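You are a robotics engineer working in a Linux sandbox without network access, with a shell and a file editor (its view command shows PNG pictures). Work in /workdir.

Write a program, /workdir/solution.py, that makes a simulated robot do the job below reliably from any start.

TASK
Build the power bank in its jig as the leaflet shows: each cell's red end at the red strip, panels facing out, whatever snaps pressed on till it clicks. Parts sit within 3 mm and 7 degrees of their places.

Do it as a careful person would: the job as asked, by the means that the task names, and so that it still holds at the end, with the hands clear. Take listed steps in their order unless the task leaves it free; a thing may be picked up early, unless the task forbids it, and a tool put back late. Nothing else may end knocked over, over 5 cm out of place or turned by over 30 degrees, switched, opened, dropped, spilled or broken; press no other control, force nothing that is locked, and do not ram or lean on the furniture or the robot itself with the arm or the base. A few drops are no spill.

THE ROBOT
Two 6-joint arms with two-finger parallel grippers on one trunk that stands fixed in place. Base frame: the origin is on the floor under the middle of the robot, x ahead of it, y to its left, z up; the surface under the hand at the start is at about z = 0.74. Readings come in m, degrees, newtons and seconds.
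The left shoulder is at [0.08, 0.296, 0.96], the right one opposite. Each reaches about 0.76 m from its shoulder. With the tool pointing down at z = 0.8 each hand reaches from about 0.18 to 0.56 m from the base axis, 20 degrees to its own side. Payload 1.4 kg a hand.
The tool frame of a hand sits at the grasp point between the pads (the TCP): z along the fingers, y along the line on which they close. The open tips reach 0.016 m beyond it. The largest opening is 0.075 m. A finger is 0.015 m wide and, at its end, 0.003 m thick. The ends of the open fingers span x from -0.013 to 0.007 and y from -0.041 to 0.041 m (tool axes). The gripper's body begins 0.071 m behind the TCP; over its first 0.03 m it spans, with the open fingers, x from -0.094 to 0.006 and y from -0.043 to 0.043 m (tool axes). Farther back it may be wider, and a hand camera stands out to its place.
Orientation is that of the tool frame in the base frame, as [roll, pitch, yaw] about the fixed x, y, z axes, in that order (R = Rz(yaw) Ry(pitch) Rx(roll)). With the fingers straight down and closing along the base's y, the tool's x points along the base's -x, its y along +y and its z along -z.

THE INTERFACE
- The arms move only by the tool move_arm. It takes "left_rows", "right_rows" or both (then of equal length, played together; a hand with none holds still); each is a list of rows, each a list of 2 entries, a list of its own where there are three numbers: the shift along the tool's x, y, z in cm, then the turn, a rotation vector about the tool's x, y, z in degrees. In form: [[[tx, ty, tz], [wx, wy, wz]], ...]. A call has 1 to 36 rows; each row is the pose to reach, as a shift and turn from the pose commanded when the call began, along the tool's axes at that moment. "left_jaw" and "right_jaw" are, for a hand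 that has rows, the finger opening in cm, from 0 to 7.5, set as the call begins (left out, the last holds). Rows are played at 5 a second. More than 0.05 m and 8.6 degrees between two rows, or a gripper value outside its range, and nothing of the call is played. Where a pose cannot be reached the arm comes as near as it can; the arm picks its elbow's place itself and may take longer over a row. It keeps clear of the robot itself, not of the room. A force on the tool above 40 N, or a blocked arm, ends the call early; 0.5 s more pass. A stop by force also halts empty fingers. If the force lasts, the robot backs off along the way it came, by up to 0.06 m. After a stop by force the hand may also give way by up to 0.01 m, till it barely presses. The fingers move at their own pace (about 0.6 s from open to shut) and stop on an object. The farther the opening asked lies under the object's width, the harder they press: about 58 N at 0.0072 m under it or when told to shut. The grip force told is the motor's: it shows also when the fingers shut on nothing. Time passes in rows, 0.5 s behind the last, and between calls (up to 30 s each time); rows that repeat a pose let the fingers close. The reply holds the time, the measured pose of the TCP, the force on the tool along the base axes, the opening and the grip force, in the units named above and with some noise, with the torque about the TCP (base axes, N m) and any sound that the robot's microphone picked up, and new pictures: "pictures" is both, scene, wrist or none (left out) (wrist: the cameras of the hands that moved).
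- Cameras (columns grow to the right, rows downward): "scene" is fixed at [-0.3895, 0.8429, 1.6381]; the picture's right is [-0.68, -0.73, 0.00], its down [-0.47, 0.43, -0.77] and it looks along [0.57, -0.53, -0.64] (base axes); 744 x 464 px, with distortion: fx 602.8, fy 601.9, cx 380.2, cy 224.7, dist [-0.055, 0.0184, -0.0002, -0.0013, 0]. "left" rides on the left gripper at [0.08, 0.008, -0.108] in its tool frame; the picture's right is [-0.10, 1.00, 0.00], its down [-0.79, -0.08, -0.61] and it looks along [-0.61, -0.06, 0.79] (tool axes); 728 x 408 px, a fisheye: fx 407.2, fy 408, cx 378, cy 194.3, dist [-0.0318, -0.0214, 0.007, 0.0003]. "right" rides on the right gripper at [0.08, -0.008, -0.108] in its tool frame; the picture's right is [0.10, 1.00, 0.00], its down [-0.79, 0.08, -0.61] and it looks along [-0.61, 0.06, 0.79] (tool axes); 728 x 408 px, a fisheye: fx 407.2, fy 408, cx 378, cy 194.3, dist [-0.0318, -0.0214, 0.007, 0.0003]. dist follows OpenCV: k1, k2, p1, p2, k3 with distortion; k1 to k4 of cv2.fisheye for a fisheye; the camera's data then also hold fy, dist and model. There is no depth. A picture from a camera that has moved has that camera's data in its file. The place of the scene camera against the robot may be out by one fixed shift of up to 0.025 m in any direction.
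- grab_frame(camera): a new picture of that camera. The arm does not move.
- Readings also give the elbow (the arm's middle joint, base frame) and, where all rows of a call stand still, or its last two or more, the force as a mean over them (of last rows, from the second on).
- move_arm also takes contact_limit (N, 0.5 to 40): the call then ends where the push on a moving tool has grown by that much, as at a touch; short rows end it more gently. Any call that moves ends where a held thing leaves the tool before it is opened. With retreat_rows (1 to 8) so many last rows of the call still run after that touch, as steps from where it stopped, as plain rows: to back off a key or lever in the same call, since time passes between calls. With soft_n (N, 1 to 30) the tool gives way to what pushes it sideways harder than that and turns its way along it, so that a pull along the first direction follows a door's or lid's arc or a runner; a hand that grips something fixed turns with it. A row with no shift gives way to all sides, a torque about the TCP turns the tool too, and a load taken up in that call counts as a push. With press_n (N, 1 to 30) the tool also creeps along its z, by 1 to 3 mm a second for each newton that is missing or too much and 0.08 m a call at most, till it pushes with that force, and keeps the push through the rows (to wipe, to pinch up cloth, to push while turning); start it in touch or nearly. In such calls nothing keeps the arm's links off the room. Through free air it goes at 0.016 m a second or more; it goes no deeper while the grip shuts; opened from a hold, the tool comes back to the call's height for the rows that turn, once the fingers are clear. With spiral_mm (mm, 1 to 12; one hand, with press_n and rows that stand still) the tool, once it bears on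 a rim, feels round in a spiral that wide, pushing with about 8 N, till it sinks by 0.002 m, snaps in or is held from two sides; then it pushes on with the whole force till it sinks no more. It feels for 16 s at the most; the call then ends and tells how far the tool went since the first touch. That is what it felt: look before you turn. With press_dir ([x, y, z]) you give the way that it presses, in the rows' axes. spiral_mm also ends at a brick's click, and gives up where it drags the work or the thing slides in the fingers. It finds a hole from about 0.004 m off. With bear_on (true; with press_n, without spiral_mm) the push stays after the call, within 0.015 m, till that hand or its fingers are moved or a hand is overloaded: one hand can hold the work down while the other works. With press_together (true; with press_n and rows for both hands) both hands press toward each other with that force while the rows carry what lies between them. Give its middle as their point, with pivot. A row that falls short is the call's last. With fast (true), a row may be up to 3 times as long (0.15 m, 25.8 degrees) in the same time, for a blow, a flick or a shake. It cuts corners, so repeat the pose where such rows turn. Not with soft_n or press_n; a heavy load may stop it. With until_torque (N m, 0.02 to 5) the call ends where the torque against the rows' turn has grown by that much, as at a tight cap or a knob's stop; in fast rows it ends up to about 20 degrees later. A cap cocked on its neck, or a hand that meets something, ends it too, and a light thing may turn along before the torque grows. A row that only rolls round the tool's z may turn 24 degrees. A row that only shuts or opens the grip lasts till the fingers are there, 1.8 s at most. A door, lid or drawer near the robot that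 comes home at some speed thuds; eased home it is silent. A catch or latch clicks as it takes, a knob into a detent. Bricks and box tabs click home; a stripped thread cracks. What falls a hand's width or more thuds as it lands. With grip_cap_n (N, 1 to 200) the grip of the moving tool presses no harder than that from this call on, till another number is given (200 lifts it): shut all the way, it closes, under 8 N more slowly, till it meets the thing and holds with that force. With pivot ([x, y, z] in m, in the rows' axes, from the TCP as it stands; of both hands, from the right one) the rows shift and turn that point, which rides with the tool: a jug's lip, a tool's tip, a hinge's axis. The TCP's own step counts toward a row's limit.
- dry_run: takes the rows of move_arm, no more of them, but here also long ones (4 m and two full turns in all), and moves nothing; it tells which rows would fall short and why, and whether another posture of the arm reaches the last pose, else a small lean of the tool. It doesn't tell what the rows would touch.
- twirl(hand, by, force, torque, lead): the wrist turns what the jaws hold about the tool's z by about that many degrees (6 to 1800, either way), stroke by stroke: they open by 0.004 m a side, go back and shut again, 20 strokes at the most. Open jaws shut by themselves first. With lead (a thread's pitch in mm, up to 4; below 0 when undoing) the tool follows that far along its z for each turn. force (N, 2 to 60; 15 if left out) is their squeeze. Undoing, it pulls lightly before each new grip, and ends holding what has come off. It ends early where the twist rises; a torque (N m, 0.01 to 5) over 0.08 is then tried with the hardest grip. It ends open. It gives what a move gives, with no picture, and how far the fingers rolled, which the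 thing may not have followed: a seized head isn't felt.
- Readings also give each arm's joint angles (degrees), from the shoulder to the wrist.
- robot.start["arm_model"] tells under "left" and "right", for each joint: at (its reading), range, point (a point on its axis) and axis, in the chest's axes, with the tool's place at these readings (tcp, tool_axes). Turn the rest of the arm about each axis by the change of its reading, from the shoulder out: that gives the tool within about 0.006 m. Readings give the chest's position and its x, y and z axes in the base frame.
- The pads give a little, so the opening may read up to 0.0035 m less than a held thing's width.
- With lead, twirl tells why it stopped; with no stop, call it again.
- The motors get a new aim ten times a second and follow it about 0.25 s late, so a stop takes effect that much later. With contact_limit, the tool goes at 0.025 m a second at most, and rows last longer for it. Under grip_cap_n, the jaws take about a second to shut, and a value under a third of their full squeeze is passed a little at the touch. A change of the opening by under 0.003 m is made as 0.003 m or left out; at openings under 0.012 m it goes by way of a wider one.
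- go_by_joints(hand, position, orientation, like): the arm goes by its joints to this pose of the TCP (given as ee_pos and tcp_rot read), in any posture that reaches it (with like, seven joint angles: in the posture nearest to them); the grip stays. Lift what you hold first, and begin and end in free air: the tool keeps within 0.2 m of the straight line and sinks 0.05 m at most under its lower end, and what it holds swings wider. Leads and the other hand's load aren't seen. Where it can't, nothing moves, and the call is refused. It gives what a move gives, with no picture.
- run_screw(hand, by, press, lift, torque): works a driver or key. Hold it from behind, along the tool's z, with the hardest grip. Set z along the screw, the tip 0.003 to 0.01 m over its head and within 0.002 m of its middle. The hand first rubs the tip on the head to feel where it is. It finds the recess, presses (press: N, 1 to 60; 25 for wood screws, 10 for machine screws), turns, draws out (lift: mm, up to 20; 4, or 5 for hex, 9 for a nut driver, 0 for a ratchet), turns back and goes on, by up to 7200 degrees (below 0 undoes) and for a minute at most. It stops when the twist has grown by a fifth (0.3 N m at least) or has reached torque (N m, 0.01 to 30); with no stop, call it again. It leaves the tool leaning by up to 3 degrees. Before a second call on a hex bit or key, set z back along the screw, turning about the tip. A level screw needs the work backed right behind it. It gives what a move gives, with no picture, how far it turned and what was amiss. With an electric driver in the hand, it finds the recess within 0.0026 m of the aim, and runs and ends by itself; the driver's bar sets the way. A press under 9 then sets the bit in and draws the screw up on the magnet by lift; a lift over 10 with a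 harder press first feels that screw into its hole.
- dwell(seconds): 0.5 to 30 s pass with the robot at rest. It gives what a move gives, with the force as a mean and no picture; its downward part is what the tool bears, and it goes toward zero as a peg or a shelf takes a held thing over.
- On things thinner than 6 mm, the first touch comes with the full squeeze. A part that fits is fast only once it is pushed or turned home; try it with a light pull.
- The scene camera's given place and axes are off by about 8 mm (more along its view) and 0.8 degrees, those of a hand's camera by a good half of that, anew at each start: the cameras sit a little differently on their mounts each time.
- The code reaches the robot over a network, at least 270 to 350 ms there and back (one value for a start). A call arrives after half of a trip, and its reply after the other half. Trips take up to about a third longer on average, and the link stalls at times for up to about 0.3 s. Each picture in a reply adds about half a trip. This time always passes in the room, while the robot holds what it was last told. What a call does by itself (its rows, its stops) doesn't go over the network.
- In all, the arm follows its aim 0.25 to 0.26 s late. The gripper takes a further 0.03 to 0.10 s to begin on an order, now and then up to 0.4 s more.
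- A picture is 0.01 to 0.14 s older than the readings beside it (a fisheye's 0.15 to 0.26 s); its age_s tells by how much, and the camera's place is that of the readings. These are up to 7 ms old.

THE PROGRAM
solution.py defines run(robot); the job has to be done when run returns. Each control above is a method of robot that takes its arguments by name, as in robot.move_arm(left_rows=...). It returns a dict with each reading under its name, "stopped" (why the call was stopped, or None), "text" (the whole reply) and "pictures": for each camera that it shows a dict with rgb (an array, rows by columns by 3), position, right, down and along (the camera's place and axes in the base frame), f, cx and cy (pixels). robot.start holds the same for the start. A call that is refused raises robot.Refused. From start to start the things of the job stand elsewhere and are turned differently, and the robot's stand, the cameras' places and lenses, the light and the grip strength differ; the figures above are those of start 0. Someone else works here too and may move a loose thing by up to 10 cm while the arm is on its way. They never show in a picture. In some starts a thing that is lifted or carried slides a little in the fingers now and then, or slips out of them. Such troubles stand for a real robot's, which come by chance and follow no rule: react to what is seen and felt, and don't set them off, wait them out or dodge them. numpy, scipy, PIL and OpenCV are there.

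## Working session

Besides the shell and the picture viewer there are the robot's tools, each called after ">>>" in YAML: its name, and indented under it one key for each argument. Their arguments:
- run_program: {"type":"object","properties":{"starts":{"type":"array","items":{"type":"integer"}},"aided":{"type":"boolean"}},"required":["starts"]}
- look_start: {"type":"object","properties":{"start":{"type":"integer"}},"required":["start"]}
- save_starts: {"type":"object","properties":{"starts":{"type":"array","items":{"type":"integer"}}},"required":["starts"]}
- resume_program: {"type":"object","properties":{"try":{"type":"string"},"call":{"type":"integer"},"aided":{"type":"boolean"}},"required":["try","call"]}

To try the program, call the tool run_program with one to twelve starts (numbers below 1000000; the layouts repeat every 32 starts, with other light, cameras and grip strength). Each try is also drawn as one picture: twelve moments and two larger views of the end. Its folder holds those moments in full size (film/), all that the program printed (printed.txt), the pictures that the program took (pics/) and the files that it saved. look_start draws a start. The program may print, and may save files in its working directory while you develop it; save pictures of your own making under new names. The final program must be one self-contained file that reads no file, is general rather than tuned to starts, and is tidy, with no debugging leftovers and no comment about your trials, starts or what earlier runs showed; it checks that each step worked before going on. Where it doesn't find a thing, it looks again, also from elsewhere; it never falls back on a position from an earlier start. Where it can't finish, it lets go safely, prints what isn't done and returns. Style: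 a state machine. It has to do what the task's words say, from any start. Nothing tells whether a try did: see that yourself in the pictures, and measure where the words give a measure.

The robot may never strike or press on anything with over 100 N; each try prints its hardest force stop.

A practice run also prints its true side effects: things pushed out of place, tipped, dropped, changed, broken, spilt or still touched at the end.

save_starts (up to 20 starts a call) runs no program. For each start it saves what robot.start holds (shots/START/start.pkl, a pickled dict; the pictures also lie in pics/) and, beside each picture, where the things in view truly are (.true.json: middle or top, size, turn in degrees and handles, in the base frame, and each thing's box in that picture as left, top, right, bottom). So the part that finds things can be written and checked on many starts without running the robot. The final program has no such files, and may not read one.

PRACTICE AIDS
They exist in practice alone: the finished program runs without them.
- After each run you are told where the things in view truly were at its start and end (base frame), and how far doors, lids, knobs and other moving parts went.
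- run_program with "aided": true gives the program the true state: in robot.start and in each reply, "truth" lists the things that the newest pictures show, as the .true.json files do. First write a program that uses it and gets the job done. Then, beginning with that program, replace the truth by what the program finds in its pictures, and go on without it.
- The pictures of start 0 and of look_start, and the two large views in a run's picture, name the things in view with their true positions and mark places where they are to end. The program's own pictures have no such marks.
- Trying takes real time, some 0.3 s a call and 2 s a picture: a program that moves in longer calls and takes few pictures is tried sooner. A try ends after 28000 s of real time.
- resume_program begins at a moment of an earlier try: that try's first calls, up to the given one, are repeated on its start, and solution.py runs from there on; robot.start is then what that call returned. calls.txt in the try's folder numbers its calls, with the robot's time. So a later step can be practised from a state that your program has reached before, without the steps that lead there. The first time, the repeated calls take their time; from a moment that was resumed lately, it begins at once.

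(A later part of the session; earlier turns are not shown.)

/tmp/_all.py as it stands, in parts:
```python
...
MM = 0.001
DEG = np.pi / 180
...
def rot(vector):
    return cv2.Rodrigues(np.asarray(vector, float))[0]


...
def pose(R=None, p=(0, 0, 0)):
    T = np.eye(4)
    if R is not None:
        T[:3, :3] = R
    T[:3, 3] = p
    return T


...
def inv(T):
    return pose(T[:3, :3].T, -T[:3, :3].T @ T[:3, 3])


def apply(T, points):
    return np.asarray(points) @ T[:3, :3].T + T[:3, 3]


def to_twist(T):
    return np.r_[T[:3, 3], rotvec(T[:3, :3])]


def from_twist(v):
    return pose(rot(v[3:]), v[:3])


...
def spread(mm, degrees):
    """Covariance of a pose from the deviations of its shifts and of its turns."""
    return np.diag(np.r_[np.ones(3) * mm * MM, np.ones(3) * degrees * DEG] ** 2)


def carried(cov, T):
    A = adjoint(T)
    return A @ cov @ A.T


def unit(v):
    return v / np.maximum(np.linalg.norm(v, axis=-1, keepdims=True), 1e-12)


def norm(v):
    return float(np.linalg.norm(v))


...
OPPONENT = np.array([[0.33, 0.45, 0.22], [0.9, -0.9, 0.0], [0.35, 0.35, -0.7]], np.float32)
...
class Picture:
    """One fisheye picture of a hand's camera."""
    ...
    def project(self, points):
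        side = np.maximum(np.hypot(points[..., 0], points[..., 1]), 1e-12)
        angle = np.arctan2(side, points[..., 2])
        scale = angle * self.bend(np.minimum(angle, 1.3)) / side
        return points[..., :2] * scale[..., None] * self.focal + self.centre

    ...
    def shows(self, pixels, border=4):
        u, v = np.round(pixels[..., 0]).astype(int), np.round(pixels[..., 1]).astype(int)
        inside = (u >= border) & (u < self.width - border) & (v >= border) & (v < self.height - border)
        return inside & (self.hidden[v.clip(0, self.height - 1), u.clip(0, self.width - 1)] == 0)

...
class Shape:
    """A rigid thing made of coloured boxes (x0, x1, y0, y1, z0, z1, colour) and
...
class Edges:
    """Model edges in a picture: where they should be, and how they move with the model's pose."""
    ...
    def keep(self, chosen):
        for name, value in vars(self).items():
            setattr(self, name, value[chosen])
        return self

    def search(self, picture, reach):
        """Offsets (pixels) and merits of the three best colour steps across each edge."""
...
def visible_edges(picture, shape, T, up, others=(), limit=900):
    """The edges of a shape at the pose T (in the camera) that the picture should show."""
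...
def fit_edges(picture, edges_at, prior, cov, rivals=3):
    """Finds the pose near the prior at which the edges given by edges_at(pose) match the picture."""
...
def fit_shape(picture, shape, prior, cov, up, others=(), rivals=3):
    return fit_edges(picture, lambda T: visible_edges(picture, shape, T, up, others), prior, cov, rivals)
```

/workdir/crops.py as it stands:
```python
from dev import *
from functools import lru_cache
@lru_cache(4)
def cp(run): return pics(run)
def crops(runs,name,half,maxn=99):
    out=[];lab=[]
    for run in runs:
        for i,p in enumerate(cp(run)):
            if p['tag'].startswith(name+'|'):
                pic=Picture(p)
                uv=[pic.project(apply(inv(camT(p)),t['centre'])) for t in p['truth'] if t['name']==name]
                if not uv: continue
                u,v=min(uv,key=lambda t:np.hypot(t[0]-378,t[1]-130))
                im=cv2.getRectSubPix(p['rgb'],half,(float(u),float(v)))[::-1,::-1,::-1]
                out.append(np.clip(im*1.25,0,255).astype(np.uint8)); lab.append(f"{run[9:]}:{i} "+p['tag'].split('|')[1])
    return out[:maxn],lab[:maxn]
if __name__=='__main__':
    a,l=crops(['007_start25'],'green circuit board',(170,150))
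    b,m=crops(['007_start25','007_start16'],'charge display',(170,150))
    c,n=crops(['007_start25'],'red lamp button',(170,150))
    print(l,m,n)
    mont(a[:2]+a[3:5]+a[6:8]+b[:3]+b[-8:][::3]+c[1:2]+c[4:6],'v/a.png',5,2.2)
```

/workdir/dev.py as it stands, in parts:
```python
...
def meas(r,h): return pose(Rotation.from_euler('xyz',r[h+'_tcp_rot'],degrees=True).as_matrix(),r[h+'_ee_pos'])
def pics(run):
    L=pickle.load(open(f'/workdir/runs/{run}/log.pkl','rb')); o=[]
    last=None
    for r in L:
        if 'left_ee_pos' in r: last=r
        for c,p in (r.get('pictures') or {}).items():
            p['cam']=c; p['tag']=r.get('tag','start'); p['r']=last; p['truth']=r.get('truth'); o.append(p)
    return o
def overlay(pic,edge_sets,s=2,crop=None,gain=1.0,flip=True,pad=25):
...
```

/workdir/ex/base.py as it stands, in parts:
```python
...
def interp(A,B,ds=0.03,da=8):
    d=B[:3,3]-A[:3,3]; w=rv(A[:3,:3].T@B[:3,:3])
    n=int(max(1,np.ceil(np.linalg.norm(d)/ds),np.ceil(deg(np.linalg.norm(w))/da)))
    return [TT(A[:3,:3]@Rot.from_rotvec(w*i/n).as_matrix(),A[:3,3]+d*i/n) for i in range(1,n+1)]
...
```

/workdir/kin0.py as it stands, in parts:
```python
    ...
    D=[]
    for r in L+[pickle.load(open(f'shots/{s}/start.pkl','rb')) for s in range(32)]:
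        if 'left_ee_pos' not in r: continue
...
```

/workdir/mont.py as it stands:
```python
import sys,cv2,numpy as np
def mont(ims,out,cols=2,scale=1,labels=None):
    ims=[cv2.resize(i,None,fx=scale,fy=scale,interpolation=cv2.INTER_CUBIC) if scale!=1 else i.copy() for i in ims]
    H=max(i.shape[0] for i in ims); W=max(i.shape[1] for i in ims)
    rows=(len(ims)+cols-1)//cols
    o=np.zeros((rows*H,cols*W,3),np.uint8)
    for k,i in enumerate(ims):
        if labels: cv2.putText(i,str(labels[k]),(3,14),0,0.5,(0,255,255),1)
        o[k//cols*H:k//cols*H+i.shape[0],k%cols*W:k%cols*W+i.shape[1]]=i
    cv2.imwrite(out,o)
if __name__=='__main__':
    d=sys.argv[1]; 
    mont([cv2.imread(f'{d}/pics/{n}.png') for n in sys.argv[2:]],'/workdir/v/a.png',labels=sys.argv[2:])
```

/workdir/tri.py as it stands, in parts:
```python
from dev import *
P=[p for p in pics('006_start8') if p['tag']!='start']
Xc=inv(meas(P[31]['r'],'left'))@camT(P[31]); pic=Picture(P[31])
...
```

View /workdir/v/a.png

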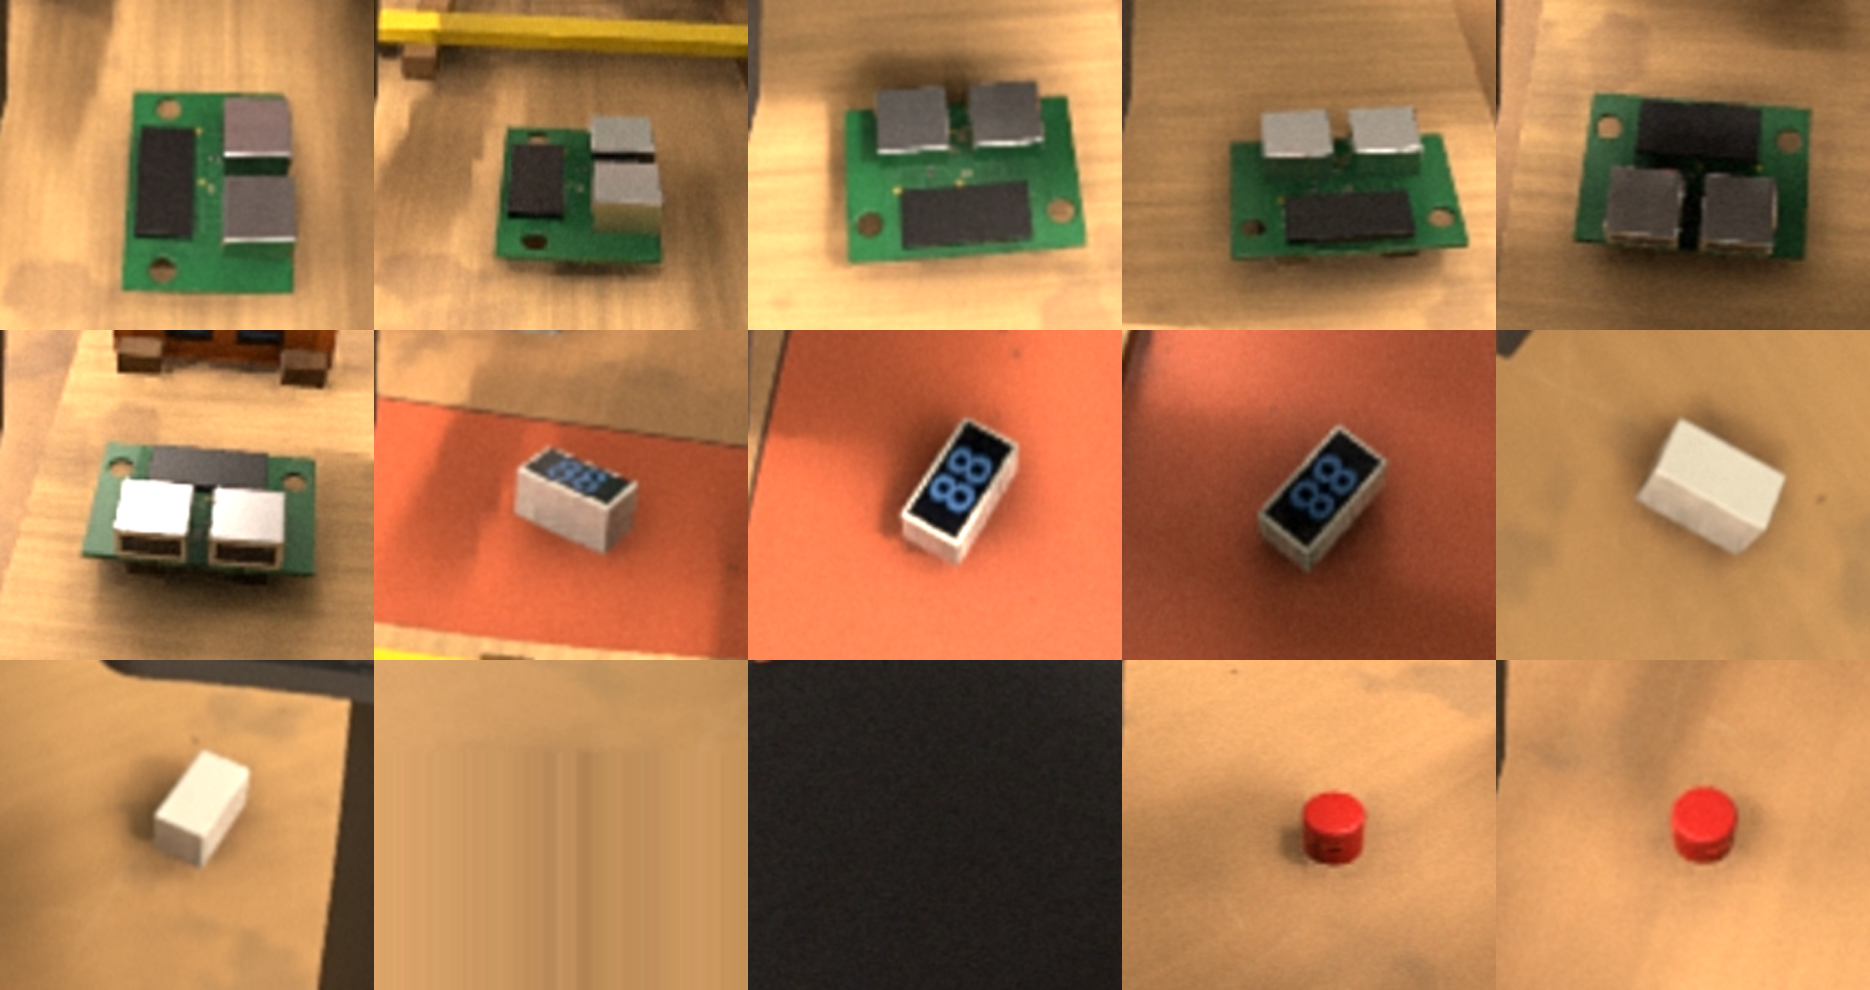

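```bash
cd /workdir; python3 -c "
from crops import *
a,l=crops(['007_start25'],'black contact strip',(420,190))
b,m=crops(['007_start25'],'white lamp panel',(210,190))
c,n=crops(['007_start25'],'green cell',(210,190))
d,o=crops(['007_start0','007_start25'],'power bank lid',(420,190))
e,q=crops(['007_start25'],'orange port panel',(210,190))
print(l,m,n,o)
H=np.hstack
mont([a[1],a[3],H([b[4],b[7]]),H([e[4],e[7]]),H([c[0],c[7]]),d[0]],'v/a.png',2,2.1)
"
```

```text
['25:11 0 0', '25:12 0 25', '25:13 -50 0', '25:14 -95 -10', '25:15 -95 15', '25:16 50 0', '25:17 95 -10', '25:18 95 15'] ['25:44 0 0', '25:45 0 25', '25:46 -50 0', '25:47 -95 -10', '25:48 -95 15', '25:49 50 0', '25:50 95 -10', '25:51 95 15'] ['25:27 0 0', '25:28 0 25', '25:29 -50 0', '25:30 -95 -10', '25:31 -95 15', '25:32 50 0', '25:33 95 -10', '25:34 95 15'] ['0:27 0 25', '25:35 0 25']
```

View /workdir/v/a.png

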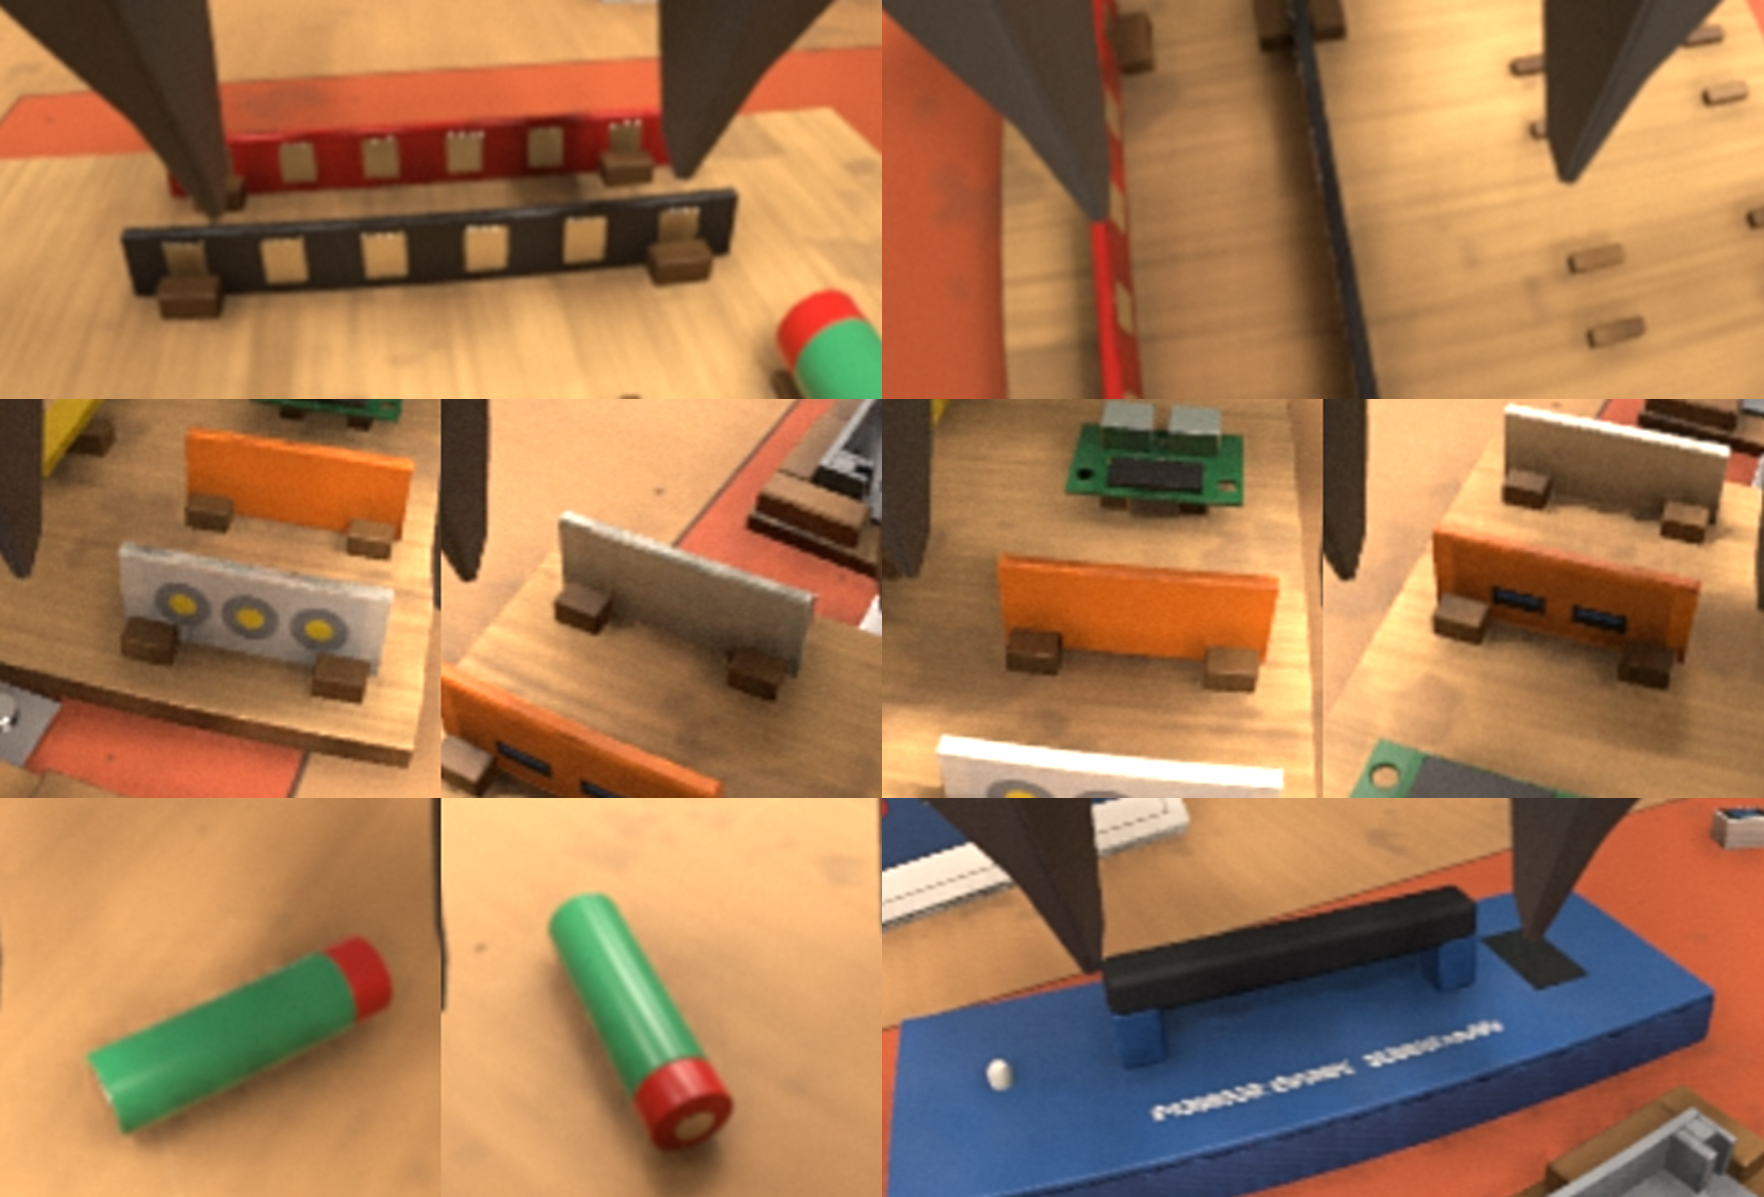

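```bash
cd /workdir; cat > fitfinger.py <<'E'
from dev import *
from scipy.sparse import lil_matrix
zs=[13,5,-5,-15,-25,-35,-45,-53,-60]
L={'oA':(-1,[(6,np.interp(-z,[-15,3.4,53,62],[2.3,8.0,24.7,24]),z) for z in zs]),
   'oB':(1,[(6,np.interp(-z,[-15,11,46,62],[2.3,7.5,22.6,24]),z) for z in zs]),
   'iA':(-1,[(-5,0,14),(-15,0,-1),(-27,0,-17),(-39,0,-33)]),
   'iB':(1,[(-5,0,14),(-15,0,-1),(-27,0,-17),(-39,0,-33)]),
   'tA':(-1,[(4,0,15.5),(-3,0,15.5)]),
   'tB':(1,[(4,0,15.5),(-3,0,15.5)]),
   'eA':(-1,[(6,.6,15.5),(6,1.8,15.5)]),
   'eB':(1,[(6,.6,15.5),(6,1.8,15.5)]),
   'br':(1,[(6.5,-32,-63.5),(6.5,-12,-63.5)])}
sign={'oA':1,'oB':-1,'iA':-1,'iB':1,'tA':-1,'tB':1,'eA':1,'eB':-1,'br':-1}
names=list(L); V=np.vstack([L[n][1] for n in names]).astype(float)*MM; V0=V.copy()
W=[];Dm=[];S=[];G=[];NM=[];k=0
for n in names:
    v=np.array(L[n][1],float)
    for i in range(len(v)-1):
        m=max(3,int(norm(v[i+1]-v[i])/1.5))
        for f in (np.arange(m)+.5)/m:
            w=np.zeros(len(V)); w[k+i]=1-f; w[k+i+1]=f; W.append(w); d=np.zeros(len(V)); d[k+i]=-1; d[k+i+1]=1; Dm.append(d); S.append(L[n][0]); G.append(sign[n]); NM.append(n)
    k+=len(v)
W,Dm,S,G,NM=map(np.array,(W,Dm,S,G,NM))
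Rm=np.array([[-0.0975,-0.787,-0.609],[0.9952,-0.0772,-0.0596],[0,-0.612,0.791]]); u,_,v=np.linalg.svd(Rm); Rm=u@v
MIR=np.diag([1,-1,1.])
NOM={'left':pose(Rm,[.08,.008,-.108]),'right':pose(MIR@Rm@np.diag([-1,1,1.]),[.08,-.008,-.108])}
def edges(pic,T,w,h):
    m=1 if h=='left' else -1
    P=W@V; D=unit(Dm@V); P[:,1]=(P[:,1]+w/2)*S*m; D[:,1]*=S*m
    e=Edges(pic,T,P,D); e.contrast=(G*m)[:,None]*(OPPONENT@np.array([110,60,25.])); e.idx=np.arange(len(P)); e.sy=S*m
    ok=pic.shows(e.pixels)
    if w<0.04: ok&=np.array([n[0] in 'oe' for n in NM])
    return e.keep(ok)
if __name__=='__main__':
    sets=[]
    for run in ('007_start0','007_start25','007_start16','006_start8'):
        P=pics(run)
        for h in ('left','right'):
            l=[(Picture(p),p['r'][h+'_width']) for p in P if p['cam']==h and (p['tag'].startswith('jaw') or p['tag']=='start') and p['r'][h+'_width']>0.01]
            if len(l)>1: sets.append((h,l))
    n1=len(sets)
    for s in range(32):
        d=pickle.load(open(f'shots/{s}/start.pkl','rb'))
        for h in ('left','right'): sets.append((h,[(Picture(d['pictures'][h]),d[h+'_width'])]))
    for h,l in sets:
        for p,w in l: p.tones=p.tones.astype(np.float32)
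    Ts=[inv(NOM[h]) for h,l in sets]
    for it in range(9):
        if it in (0,3):
            for i,(h,l) in enumerate(sets):
                cov=carried(spread(3.5,0.6),NOM[h])
                f=fit_edges(l[0][0],lambda T:edges(l[0][0],T,l[0][1],h),inv(NOM[h]),cov); Ts[i]=f.T
        n=V.size; N=n+6*len(sets); H=np.zeros((N,N)); b=np.zeros(N); sc=[]
        for i,(h,l) in enumerate(sets):
            I=np.linalg.inv(carried(spread(3,0.5),NOM[h])); sl=slice(n+6*i,n+6*i+6)
            H[sl,sl]+=I; b[sl]+=I@to_twist(inv(Ts[i])@inv(NOM[h]))
            for pic,w in l:
                e=edges(pic,Ts[i],w,h); o,m=e.search(pic,10); wd=max(0.8,5*0.6**it)
                lk=m*np.exp(-.5*(o/wd)**2); sh=lk/(lk.sum(1,keepdims=True)+.08)
                g=e.jacobian[:,:3].copy(); g[:,1]*=e.sy
                J=np.hstack([(W[e.idx][:,:,None]*g[:,None]).reshape(len(g),-1),e.jacobian]); ix=np.r_[np.arange(n),np.arange(sl.start,sl.stop)]
                H[np.ix_(ix,ix)]+=(J.T*sh.sum(1))@J; b[ix]+=J.T@(sh*o).sum(1); sc.append((m*np.exp(-.5*(o/.9)**2)).max(1).mean())
        sig=np.tile([5,3,5.],(len(V),1))*MM
        k=0
        for nm in names:
            m=len(L[nm][1])
            if nm[0]=='o': sig[k:k+m,2]=0.3*MM
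            if nm[0] in 'ite': sig[k:k+m,1]=0.05*MM
            k+=m
        H[np.arange(n),np.arange(n)]+=1/sig.ravel()**2; b[:n]+=(V0-V).ravel()/sig.ravel()**2
        x=np.linalg.solve(H,b); V+=x[:n].reshape(-1,3)
        for i in range(len(sets)): Ts[i]=Ts[i]@from_twist(x[n+6*i:n+6*i+6])
        print(it,np.mean(sc),np.min(sc))
    k=0; out={}
    for nm in names:
        m=len(L[nm][1]); out[nm]=(V[k:k+m]*1e3).round(1).tolist(); print(nm,out[nm]); k+=m
    tw=np.array([to_twist(inv(NOM[h])@inv(T)) for (h,l),T in zip(sets,Ts)])*[1e3,1e3,1e3,57.3,57.3,57.3]
    print(tw[:n1]); print(tw.mean(0),tw.std(0))
    pickle.dump((out,Ts),open('finger.pkl','wb'))
    h,l=sets[0]; h2,l2=sets[3]
    mont([overlay(l[1][0],[edges(l[1][0],Ts[0],l[1][1],h)],2,(100,650,120,370)),overlay(l2[3][0],[edges(l2[3][0],Ts[3],l2[3][1],h2)],2,(100,650,120,370))],'v/a.png',1)
E
python3 fitfinger.py
```

```text
0 0.4203547557952498 0.20030345435583632
1 0.6106103116724015 0.4110557064797347
2 0.6563108802389375 0.4425010800774784
3 0.6704995293827963 0.459982097134343
4 0.6744369347360462 0.4697485722809587
5 0.6749326541032017 0.4709160035033626
6 0.6747139389117851 0.4709715680611229
7 0.6747486119653688 0.47098105578592847
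8 0.6747097948325987 0.4711704549255419
oA [[6.6, 3.1, 13.0], [6.6, 4.5, 5.0], [6.3, 6.5, -5.2], [7.2, 7.6, -14.2], [6.7, 12.8, -25.0], [6.9, 16.8, -35.0], [6.9, 20.9, -45.0], [6.5, 25.2, -53.8], [6.7, 25.2, -60.0]]
oB [[6.2, 3.1, 13.0], [6.3, 4.4, 5.0], [6.0, 6.4, -5.1], [6.8, 7.6, -13.9], [6.3, 12.9, -25.0], [6.5, 16.8, -35.0], [6.1, 21.8, -46.1], [5.4, 24.0, -52.1], [3.9, 25.0, -60.0]]
iA [[-4.9, -0.0, 13.9], [-16.2, 0.0, 1.4], [-26.5, 0.1, -13.2], [-39.9, 0.1, -33.6]]
iB [[-5.6, -0.0, 14.5], [-17.7, -0.0, 0.9], [-25.6, 0.2, -11.0], [-37.7, 0.2, -31.9]]
tA [[4.0, 0.0, 14.6], [-3.0, 0.0, 14.6]]
tB [[4.0, -0.0, 15.1], [-3.0, -0.0, 15.4]]
eA [[6.0, 0.6, 14.9], [5.4, 1.8, 16.5]]
eB [[6.2, 0.6, 14.7], [6.4, 1.8, 14.9]]
br [[7.2, -32.0, -64.4], [7.5, -12.0, -64.6]]
[[ -3.6778  -2.9119  -3.9855   0.0729   0.327   -0.2573]
 [  2.3107   2.787   -7.9334  -0.7563   0.4339   0.3584]
 [  0.1018   0.8232   6.7368   0.022    0.0473  -0.0942]
 [  3.415    3.0454 -10.7512   0.1881   0.415    0.3474]
 [  0.7035  -3.9345   1.2162  -0.2283  -0.0646  -0.5126]
 [  0.0086  -2.1325   0.7724   0.149    0.3035  -0.2687]
 [  4.7207   0.3747   3.8919  -0.2898   0.476    0.236 ]]
[ 0.2262  0.5642 -0.6333 -0.0327  0.1566  0.008 ] [2.9824 2.46   5.51   0.3076 0.1976 0.3138]
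```

View /workdir/v/a.png

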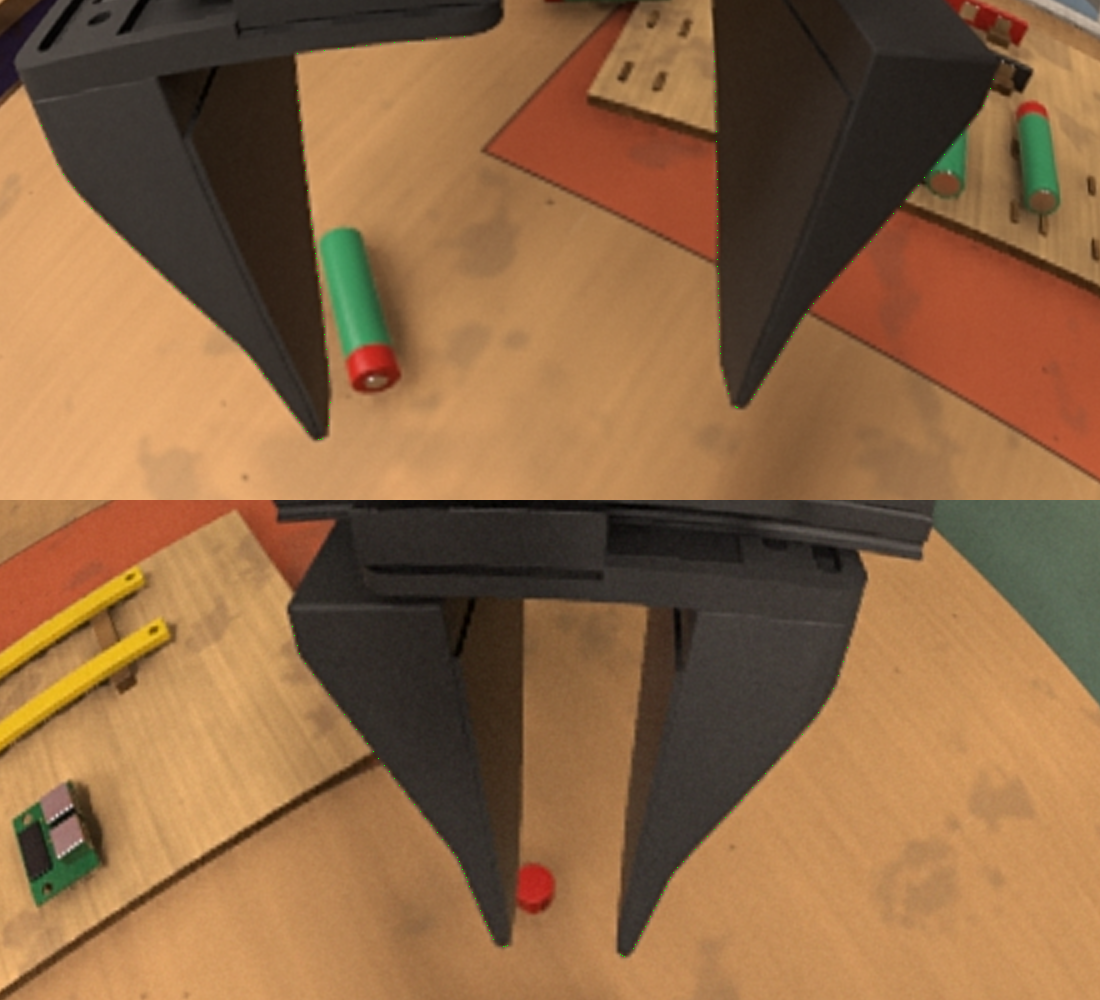

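```bash
cd /workdir; cat > src/c_hand.py <<'E'


# ---------------------------------------------------------------- the hand as its camera sees it

SIDE = {"left": 1, "right": -1}
TIP = 16 * MM
# Outlines of a finger in the tool's axes (mm); y counts outward from the pad.
FINGER_OUTER = np.array([(6.6, 3.1, 13.8), (6.6, 4.45, 5.8), (6.4, 6.45, -4.4), (7.0, 7.6, -13.3), (6.6, 12.85, -24.2),
                         (6.7, 16.8, -34.2), (6.6, 21.0, -43.8), (6.3, 24.3, -51.5)]) * MM
FINGER_BACK = np.array([(-5.2, 0, 15.0), (-16.9, 0, 2.0), (-26.0, 0.1, -11.3), (-38.8, 0.1, -32.0)]) * MM
FINGER_SOLE = np.array([(4.0, 0, 15.7), (-3.0, 0, 15.7)]) * MM
FINGER_END = np.array([(6.1, 0.6, 15.7), (6.1, 1.8, 15.9)]) * MM
FINGER_SLIDE = np.array([(7.3, -32, -63.7), (7.3, -12, -63.7)]) * MM


def nominal_mount(hand):
    s = SIDE[hand]
    u, _, v = np.linalg.svd([[-0.0975 * s, -0.787, -0.609], [0.9952, -0.0772 * s, -0.0596 * s], [0, -0.612, 0.791]])
    return pose(u @ v, (0.08, 0.008 * s, -0.108))


def on_finger(points, side, opening):
    return (np.asarray(points) + [0, opening / 2, 0]) * [1, side, 1]


def finger_edges(picture, T, hand, opening):
    lines = [(FINGER_SLIDE, SIDE[hand], -1)]
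    for side in (-1, 1):
        lines += [(FINGER_OUTER, side, -1), (FINGER_END, side, -1)]
        if opening > 0.04:
            lines += [(FINGER_BACK, side, 1), (FINGER_SOLE, side, 1)]
    points, tangents, signs = [], [], []
    for line, side, sign in lines[opening < 0.04:]:
        corners = on_finger(line, side, opening)
        for a, b in zip(corners, corners[1:]):
            count = max(3, int(norm(b - a) / (1.5 * MM)))
            points += [a + (b - a) * (i + 0.5) / count for i in range(count)]
            tangents += [unit(b - a)] * count
            signs += [sign * side] * count
    edges = Edges(picture, T, np.array(points), np.array(tangents))
    edges.contrast = np.outer(signs, OPPONENT @ [110.0, 60.0, 25.0])
    return edges.keep(picture.shows(edges.pixels))


def hide_fingers(picture, T, hand, opening):
    """Marks the pixels that the fingers and their slides cover; T is the tool's pose in the camera."""
    mask = np.zeros_like(picture.hidden)
    base = np.array([(7, 26.5, -54), (7, 26.5, -72), (-30, 26.5, -75), (-60, 0, -72), (7, 0, -72)]) * MM
    sole = np.array([(6.8, 0, 16), (6.8, 2.6, 16), (-5, 2.6, 16)]) * MM
    blocks = []
    for side in (-1, 1):
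        rings = np.vstack([sole, FINGER_BACK[:2], FINGER_OUTER[:4], [(0.0066, 0, -0.0133)], FINGER_BACK[2:3]])
        shank = np.vstack([FINGER_OUTER[3:], [(0.0066, 0, -0.0133)], FINGER_BACK[2:], base])
        blocks += [on_finger(rings[:7], side, opening), on_finger(rings[4:], side, opening), on_finger(shank, side, opening)]
    slide = np.array([(7.5, y, z) for y in (-36, 26) for z in (-63, -90)]) * MM
    rail = np.array([(x, y, z) for x, z in ((-1, -71), (7, -100)) for y in (-45, 45)]) * MM
    for block in blocks + [on_finger(slide, SIDE[hand], opening), rail]:
        lines = block[:, None, None] + np.linspace(0, 1, 5)[:, None] * (block[None, :, None] - block[:, None, None])
        pixels = picture.project(apply(T, lines.reshape(-1, 3)))
        cv2.fillConvexPoly(mask, cv2.convexHull(np.round(pixels).astype(np.int32)), 1)
    picture.hidden = cv2.dilate(mask, cv2.getStructuringElement(cv2.MORPH_ELLIPSE, (5, 5)))


def find_mount(hand, pictures):
    """The camera's true pose on the tool, from pictures of the fingers at given openings."""
    nominal = nominal_mount(hand)
    T, cov = inv(nominal), carried(spread([3.5, 3.5, 6], 0.35), nominal)
    for picture, opening in pictures:
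        fit = fit_edges(picture, lambda at: finger_edges(picture, at, hand, opening), T, cov)
        T, cov = fit.T, fit.cov
    return inv(T), fit.score
E
cat >> dev.py <<'E'
from functools import lru_cache
@lru_cache(5)
def load(run):
    """pictures with calibrated mounts and masks"""
    P=pics(run); mounts={}
    for h in SIDE:
        l=[(Picture(p),p['r'][h+'_width']) for p in P if p['cam']==h and (p['tag'] in('jaw 4.5','jaw 7.5') or p['tag']=='start')]
        mounts[h]=find_mount(h,l)[0]
    for p in P:
        h=p['cam']
        if h in SIDE:
            p['mount']=mounts[h]; p['C']=meas(p['r'],h)@mounts[h]
    return P
def getpic(p):
    pic=Picture(p); hide_fingers(pic,inv(p['mount']),p['cam'],p['r'][p['cam']+'_width']); return pic
def fitparams(make,par,free,views,iters=6,sig=3.0,cov=None,wd0=3,others=lambda i,T:()):
    """views: list of [pic,T,up,prior,cov]"""
    from scipy.spatial import cKDTree
    par=dict(par); p0=dict(par)
    for it in range(iters):
        S=make(par); Sd=[make({**par,k:par[k]+1e-4}) for k in free]; n=len(free); N=n+6*len(views)
        H=np.zeros((N,N)); b=np.zeros(N); sc=[]
        for i,v in enumerate(views):
            pic,T,up,pr,cv=v; I=np.linalg.inv(cv); sl=slice(n+6*i,n+6*i+6); H[sl,sl]+=I; b[sl]+=I@to_twist(inv(T)@pr)
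            e=visible_edges(pic,S,T,up,others(i,T),limit=3000)
            if len(e.points)<8: continue
            eye=inv(T)[:3,3]; A=S.edges(eye)[0]; idx=cKDTree(A).query(e.points)[1]
            Jp=np.zeros((len(idx),n))
            for k,s in enumerate(Sd):
                B=s.edges(eye)[0]
                if len(B)==len(A): Jp[:,k]=((B-A)[idx]*e.jacobian[:,:3]).sum(1)/1e-4
            wd=max(0.8,wd0*0.7**it); o,m=e.search(pic,int(3*wd+2))
            lk=m*np.exp(-.5*(o/wd)**2); sh=lk/(lk.sum(1,keepdims=True)+.08)
            J=np.hstack([Jp,e.jacobian]); ix=np.r_[np.arange(n),np.arange(sl.start,sl.stop)]
            H[np.ix_(ix,ix)]+=(J.T*sh.sum(1))@J; b[ix]+=J.T@(sh*o).sum(1); sc.append((m*np.exp(-.5*(o/.9)**2)).max(1).mean())
        for k,f in enumerate(free): H[k,k]+=1/sig**2; b[k]+=(p0[f]-par[f])/sig**2
        x=np.linalg.solve(H,b)
        for k,f in enumerate(free): par[f]+=x[k]
        for i,v in enumerate(views): v[1]=v[1]@from_twist(x[n+6*i:n+6*i+6])
    sd=np.sqrt(np.diag(np.linalg.inv(H)))
    print('score',round(np.mean(sc),3),round(np.min(sc),3),' '.join(f'{f}={par[f]:.2f}'+(f'(±{sd[k]:.1f})' if sd[k]>0.15 else '') for k,f in enumerate(free)))
    return par
E
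cat > fithousing.py <<'E'
from dev import *
GREY=(150,152,152); FLOOR=(118,120,120); BROWN=(135,92,48); PLATE=(118,82,45)
par=dict(L=108,W=40,wi=37.6,zb=6,zf=9,zw=21,zr=19,rx=-20,rp=22,rt=1.2,ry=32,s0=23,s1=31,px=-20,pd=75,py=18,pa=4.2,pb=6,zp=27,pr=2,ph=4.5,
  sx=-20,sd=71,st=1.1,sy=31.5,zs=19,r0=64,r1=97,ra=14.5,rb=23.5,zl=12,bx=72,by=19,bh=4,br=2,g0=106,g1=100.5,g2=98.3,gy=27.5,gz=21,gi=32,gk=20,
  JL=118,JW=52,c0=109,c1=117,cy0=23,cy1=50,d0=41,d1=50,dx=75,zc=12)
def make(p):
    g=type('P',(),p); B=[];C=[]
    B.append((-g.L,g.L,-g.W,g.W,g.zb,g.zf,FLOOR)); B.append((-g.JL,g.JL,-g.JW,g.JW,0,g.zb,PLATE))
    B.append((g.rx-3*g.rp,g.rx+3*g.rp,g.s0,g.s1,g.zf,g.zf+.05,(160,25,25))); B.append((g.rx-3*g.rp,g.rx+3*g.rp,-g.s0,-g.s1,g.zf,g.zf+.05,(42,42,42)))
    for i in range(-3,4): B.append((g.rx+i*g.rp-g.rt,g.rx+i*g.rp+g.rt,-g.ry,g.ry,g.zf,g.zr,GREY))
    for s in (-1,1):
        B.append((-g.L,g.L,s*g.wi,s*g.W,g.zb,g.zw,GREY))
        B.append((g.r0,g.r1,s*g.ra,s*g.rb,g.zf,g.zl,(135,137,137)))
        C.append((2,(g.bx,s*g.by,g.zl+g.bh/2),g.br,g.bh/2,GREY))
        for e in (-1,1):
            x=g.px+e*g.pd; B.append((x-g.pa,x+g.pa,s*g.py-g.pb,s*g.py+g.pb,g.zf,g.zp,GREY)); C.append((2,(x,s*g.py,g.zp+g.ph/2),g.pr,g.ph/2,GREY))
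            x=g.sx+e*g.sd; B.append((x-g.st,x+g.st,s*g.sy,s*g.wi,g.zf,g.zs,GREY))
            B.append((e*g.g0,e*g.L,s*g.gy,s*g.wi,g.zf,g.gz,GREY)); B.append((e*g.g1,e*g.g2,s*g.gy,s*g.wi,g.zf,g.gz,GREY)); B.append((e*g.g0,e*g.g1,s*g.gi,s*g.wi,g.zf,g.gk,GREY))
            B.append((e*g.c0,e*g.c1,s*g.cy0,s*g.cy1,g.zb,g.zc,BROWN)); B.append((e*g.dx,e*g.c0,s*g.d0,s*g.d1,g.zb,g.zc,BROWN))
    return Shape(B,C)
if __name__=='__main__':
    P=[p for p in load('006_start8') if p['tag'].startswith('h ')]
    H=pose(rot(Z*-91.5*DEG),[0.415,0.076,0.74]); S=make(par); views=[]
    for p in P:
        pic=getpic(p); T=inv(p['C'])@H; up=p['C'][2,:3]
        cov=carried(spread(4,2),inv(T)@inv(p['mount']))+spread(3,0.5); t=time.time()
        f=fit_shape(pic,S,T,cov,up); views.append([pic,f.T,up,T,cov])
        print(p['tag'],round(f.score,2),f.count,(to_twist(inv(H)@p['C']@f.T)*[1e3,1e3,1e3,57.3,57.3,57.3]).round(1),round(time.time()-t,2))
    pickle.dump([v[1:] for v in views],open('hviews.pkl','wb'))
    mont([overlay(v[0],[visible_edges(v[0],S,v[1],v[2],limit=3000)],2,True) for v in (views[12],views[16])],'v/a.png',1)
E
python3 fithousing.py
```

```text
h 0.085 0 0 0.81 0.39 900 [-7.3  2.5  2.2  1.1 -1.7 -1.1] 0.56
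h 0.085 0 -18 0.81 0.38 900 [-7.6  1.6  1.4  0.2 -2.5 -0.8] 0.51
h 0.085 0 20 0.81 0.39 900 [-5.4  1.4  7.3  1.6 -0.7 -0.9] 0.54
h 0.085 -60 0 0.81 0.38 900 [-5.4  2.   4.1  1.2 -1.7 -1.2] 0.59
h 0.085 -90 0 0.81 0.4 900 [-2.3  3.5  2.8  1.2 -2.6 -1.3] 0.41
h 0.085 -90 -25 0.81 0.41 900 [-1.4  0.5  0.2  1.4 -3.9 -0.4] 0.39
h 0.085 -130 0 0.81 0.3 900 [-4.4  5.6  4.7  3.7 -1.7 -0.9] 0.4
h 0.085 -40 -20 0.81 0.39 900 [-8.8  0.5  3.5  5.1 -1.1  0.1] 0.26
h 0.085 0 -10 0.86 0.42 900 [-4.5  4.   2.1  1.2 -2.7 -0.9] 0.57
h 0.085 45 -10 0.81 0.47 900 [-8.2  2.1  3.3  0.7 -1.7 -0.9] 0.22
h 0.085 80 0 0.81 0.44 900 [-5.   3.2  2.   1.  -0.  -0.6] 0.24
h 0.085 80 -25 0.81 0.41 900 [-10.3   0.9   4.6  -2.4  -0.7  -0.9] 0.24
h 0.0 0 0 0.81 0.36 900 [-2.   5.1  1.3  1.1 -1.2 -0.6] 0.38
h 0.0 0 -18 0.81 0.38 900 [-4.2  3.6 -0.9 -0.5 -2.  -0.6] 0.56
h 0.0 0 20 0.81 0.38 900 [-0.2  3.9  5.6  1.4 -1.8 -1.2] 0.36
h 0.0 -60 0 0.81 0.41 900 [-1.   4.5  1.   0.1 -2.6 -1.4] 0.21
h 0.0 -90 0 0.81 0.43 900 [ 0.6  5.4  0.7  0.4 -2.6 -1.2] 0.24
h 0.0 -90 -25 0.81 0.44 900 [-0.3  0.9 -2.1 -2.4 -3.5 -0.8] 0.19
h 0.0 -130 0 0.81 0.43 900 [ 0.3  6.8  1.9  2.8 -3.3 -0.2] 0.28
h 0.0 0 -10 0.86 0.41 900 [-1.4  5.9  0.5  1.5 -1.3 -0.4] 0.33
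h 0.0 45 -10 0.81 0.41 900 [-4.3  5.5  1.4  1.4 -1.1 -0.2] 0.33
h 0.0 80 0 0.81 0.42 900 [-0.9  5.2  2.1  1.2 -0.9 -0.7] 0.23
h 0.0 80 -25 0.81 0.43 900 [-5.9  6.4  3.8  1.5 -1.1 -0.6] 0.3
h -0.085 0 0 0.81 0.4 900 [ 0.3  7.7 -2.1  1.5 -1.5 -0.5] 0.66
h -0.085 0 20 0.81 0.41 900 [ 3.6  4.9  3.9  1.  -2.1 -1.1] 0.28
h -0.085 -60 0 0.81 0.36 900 [ 1.   8.4 -3.5  3.8 -2.1 -0.1] 0.28
h -0.085 -90 0 0.81 0.38 900 [ 2.9  7.6 -2.   0.5 -1.8 -1.6] 0.22
h -0.085 -130 0 0.81 0.4 900 [ 3.9  7.4 -1.7 -4.1 -1.  -2.1] 0.29
h -0.085 0 -10 0.86 0.43 900 [ 0.8  8.8 -3.8  1.4 -1.5 -0.2] 0.19
h -0.085 45 -10 0.81 0.35 900 [-0.6  6.8  1.3  0.6 -2.5 -0.6] 0.24
h -0.085 80 -25 0.81 0.35 900 [-2.7  8.8  2.9  2.9 -1.1 -0.6] 0.29
```

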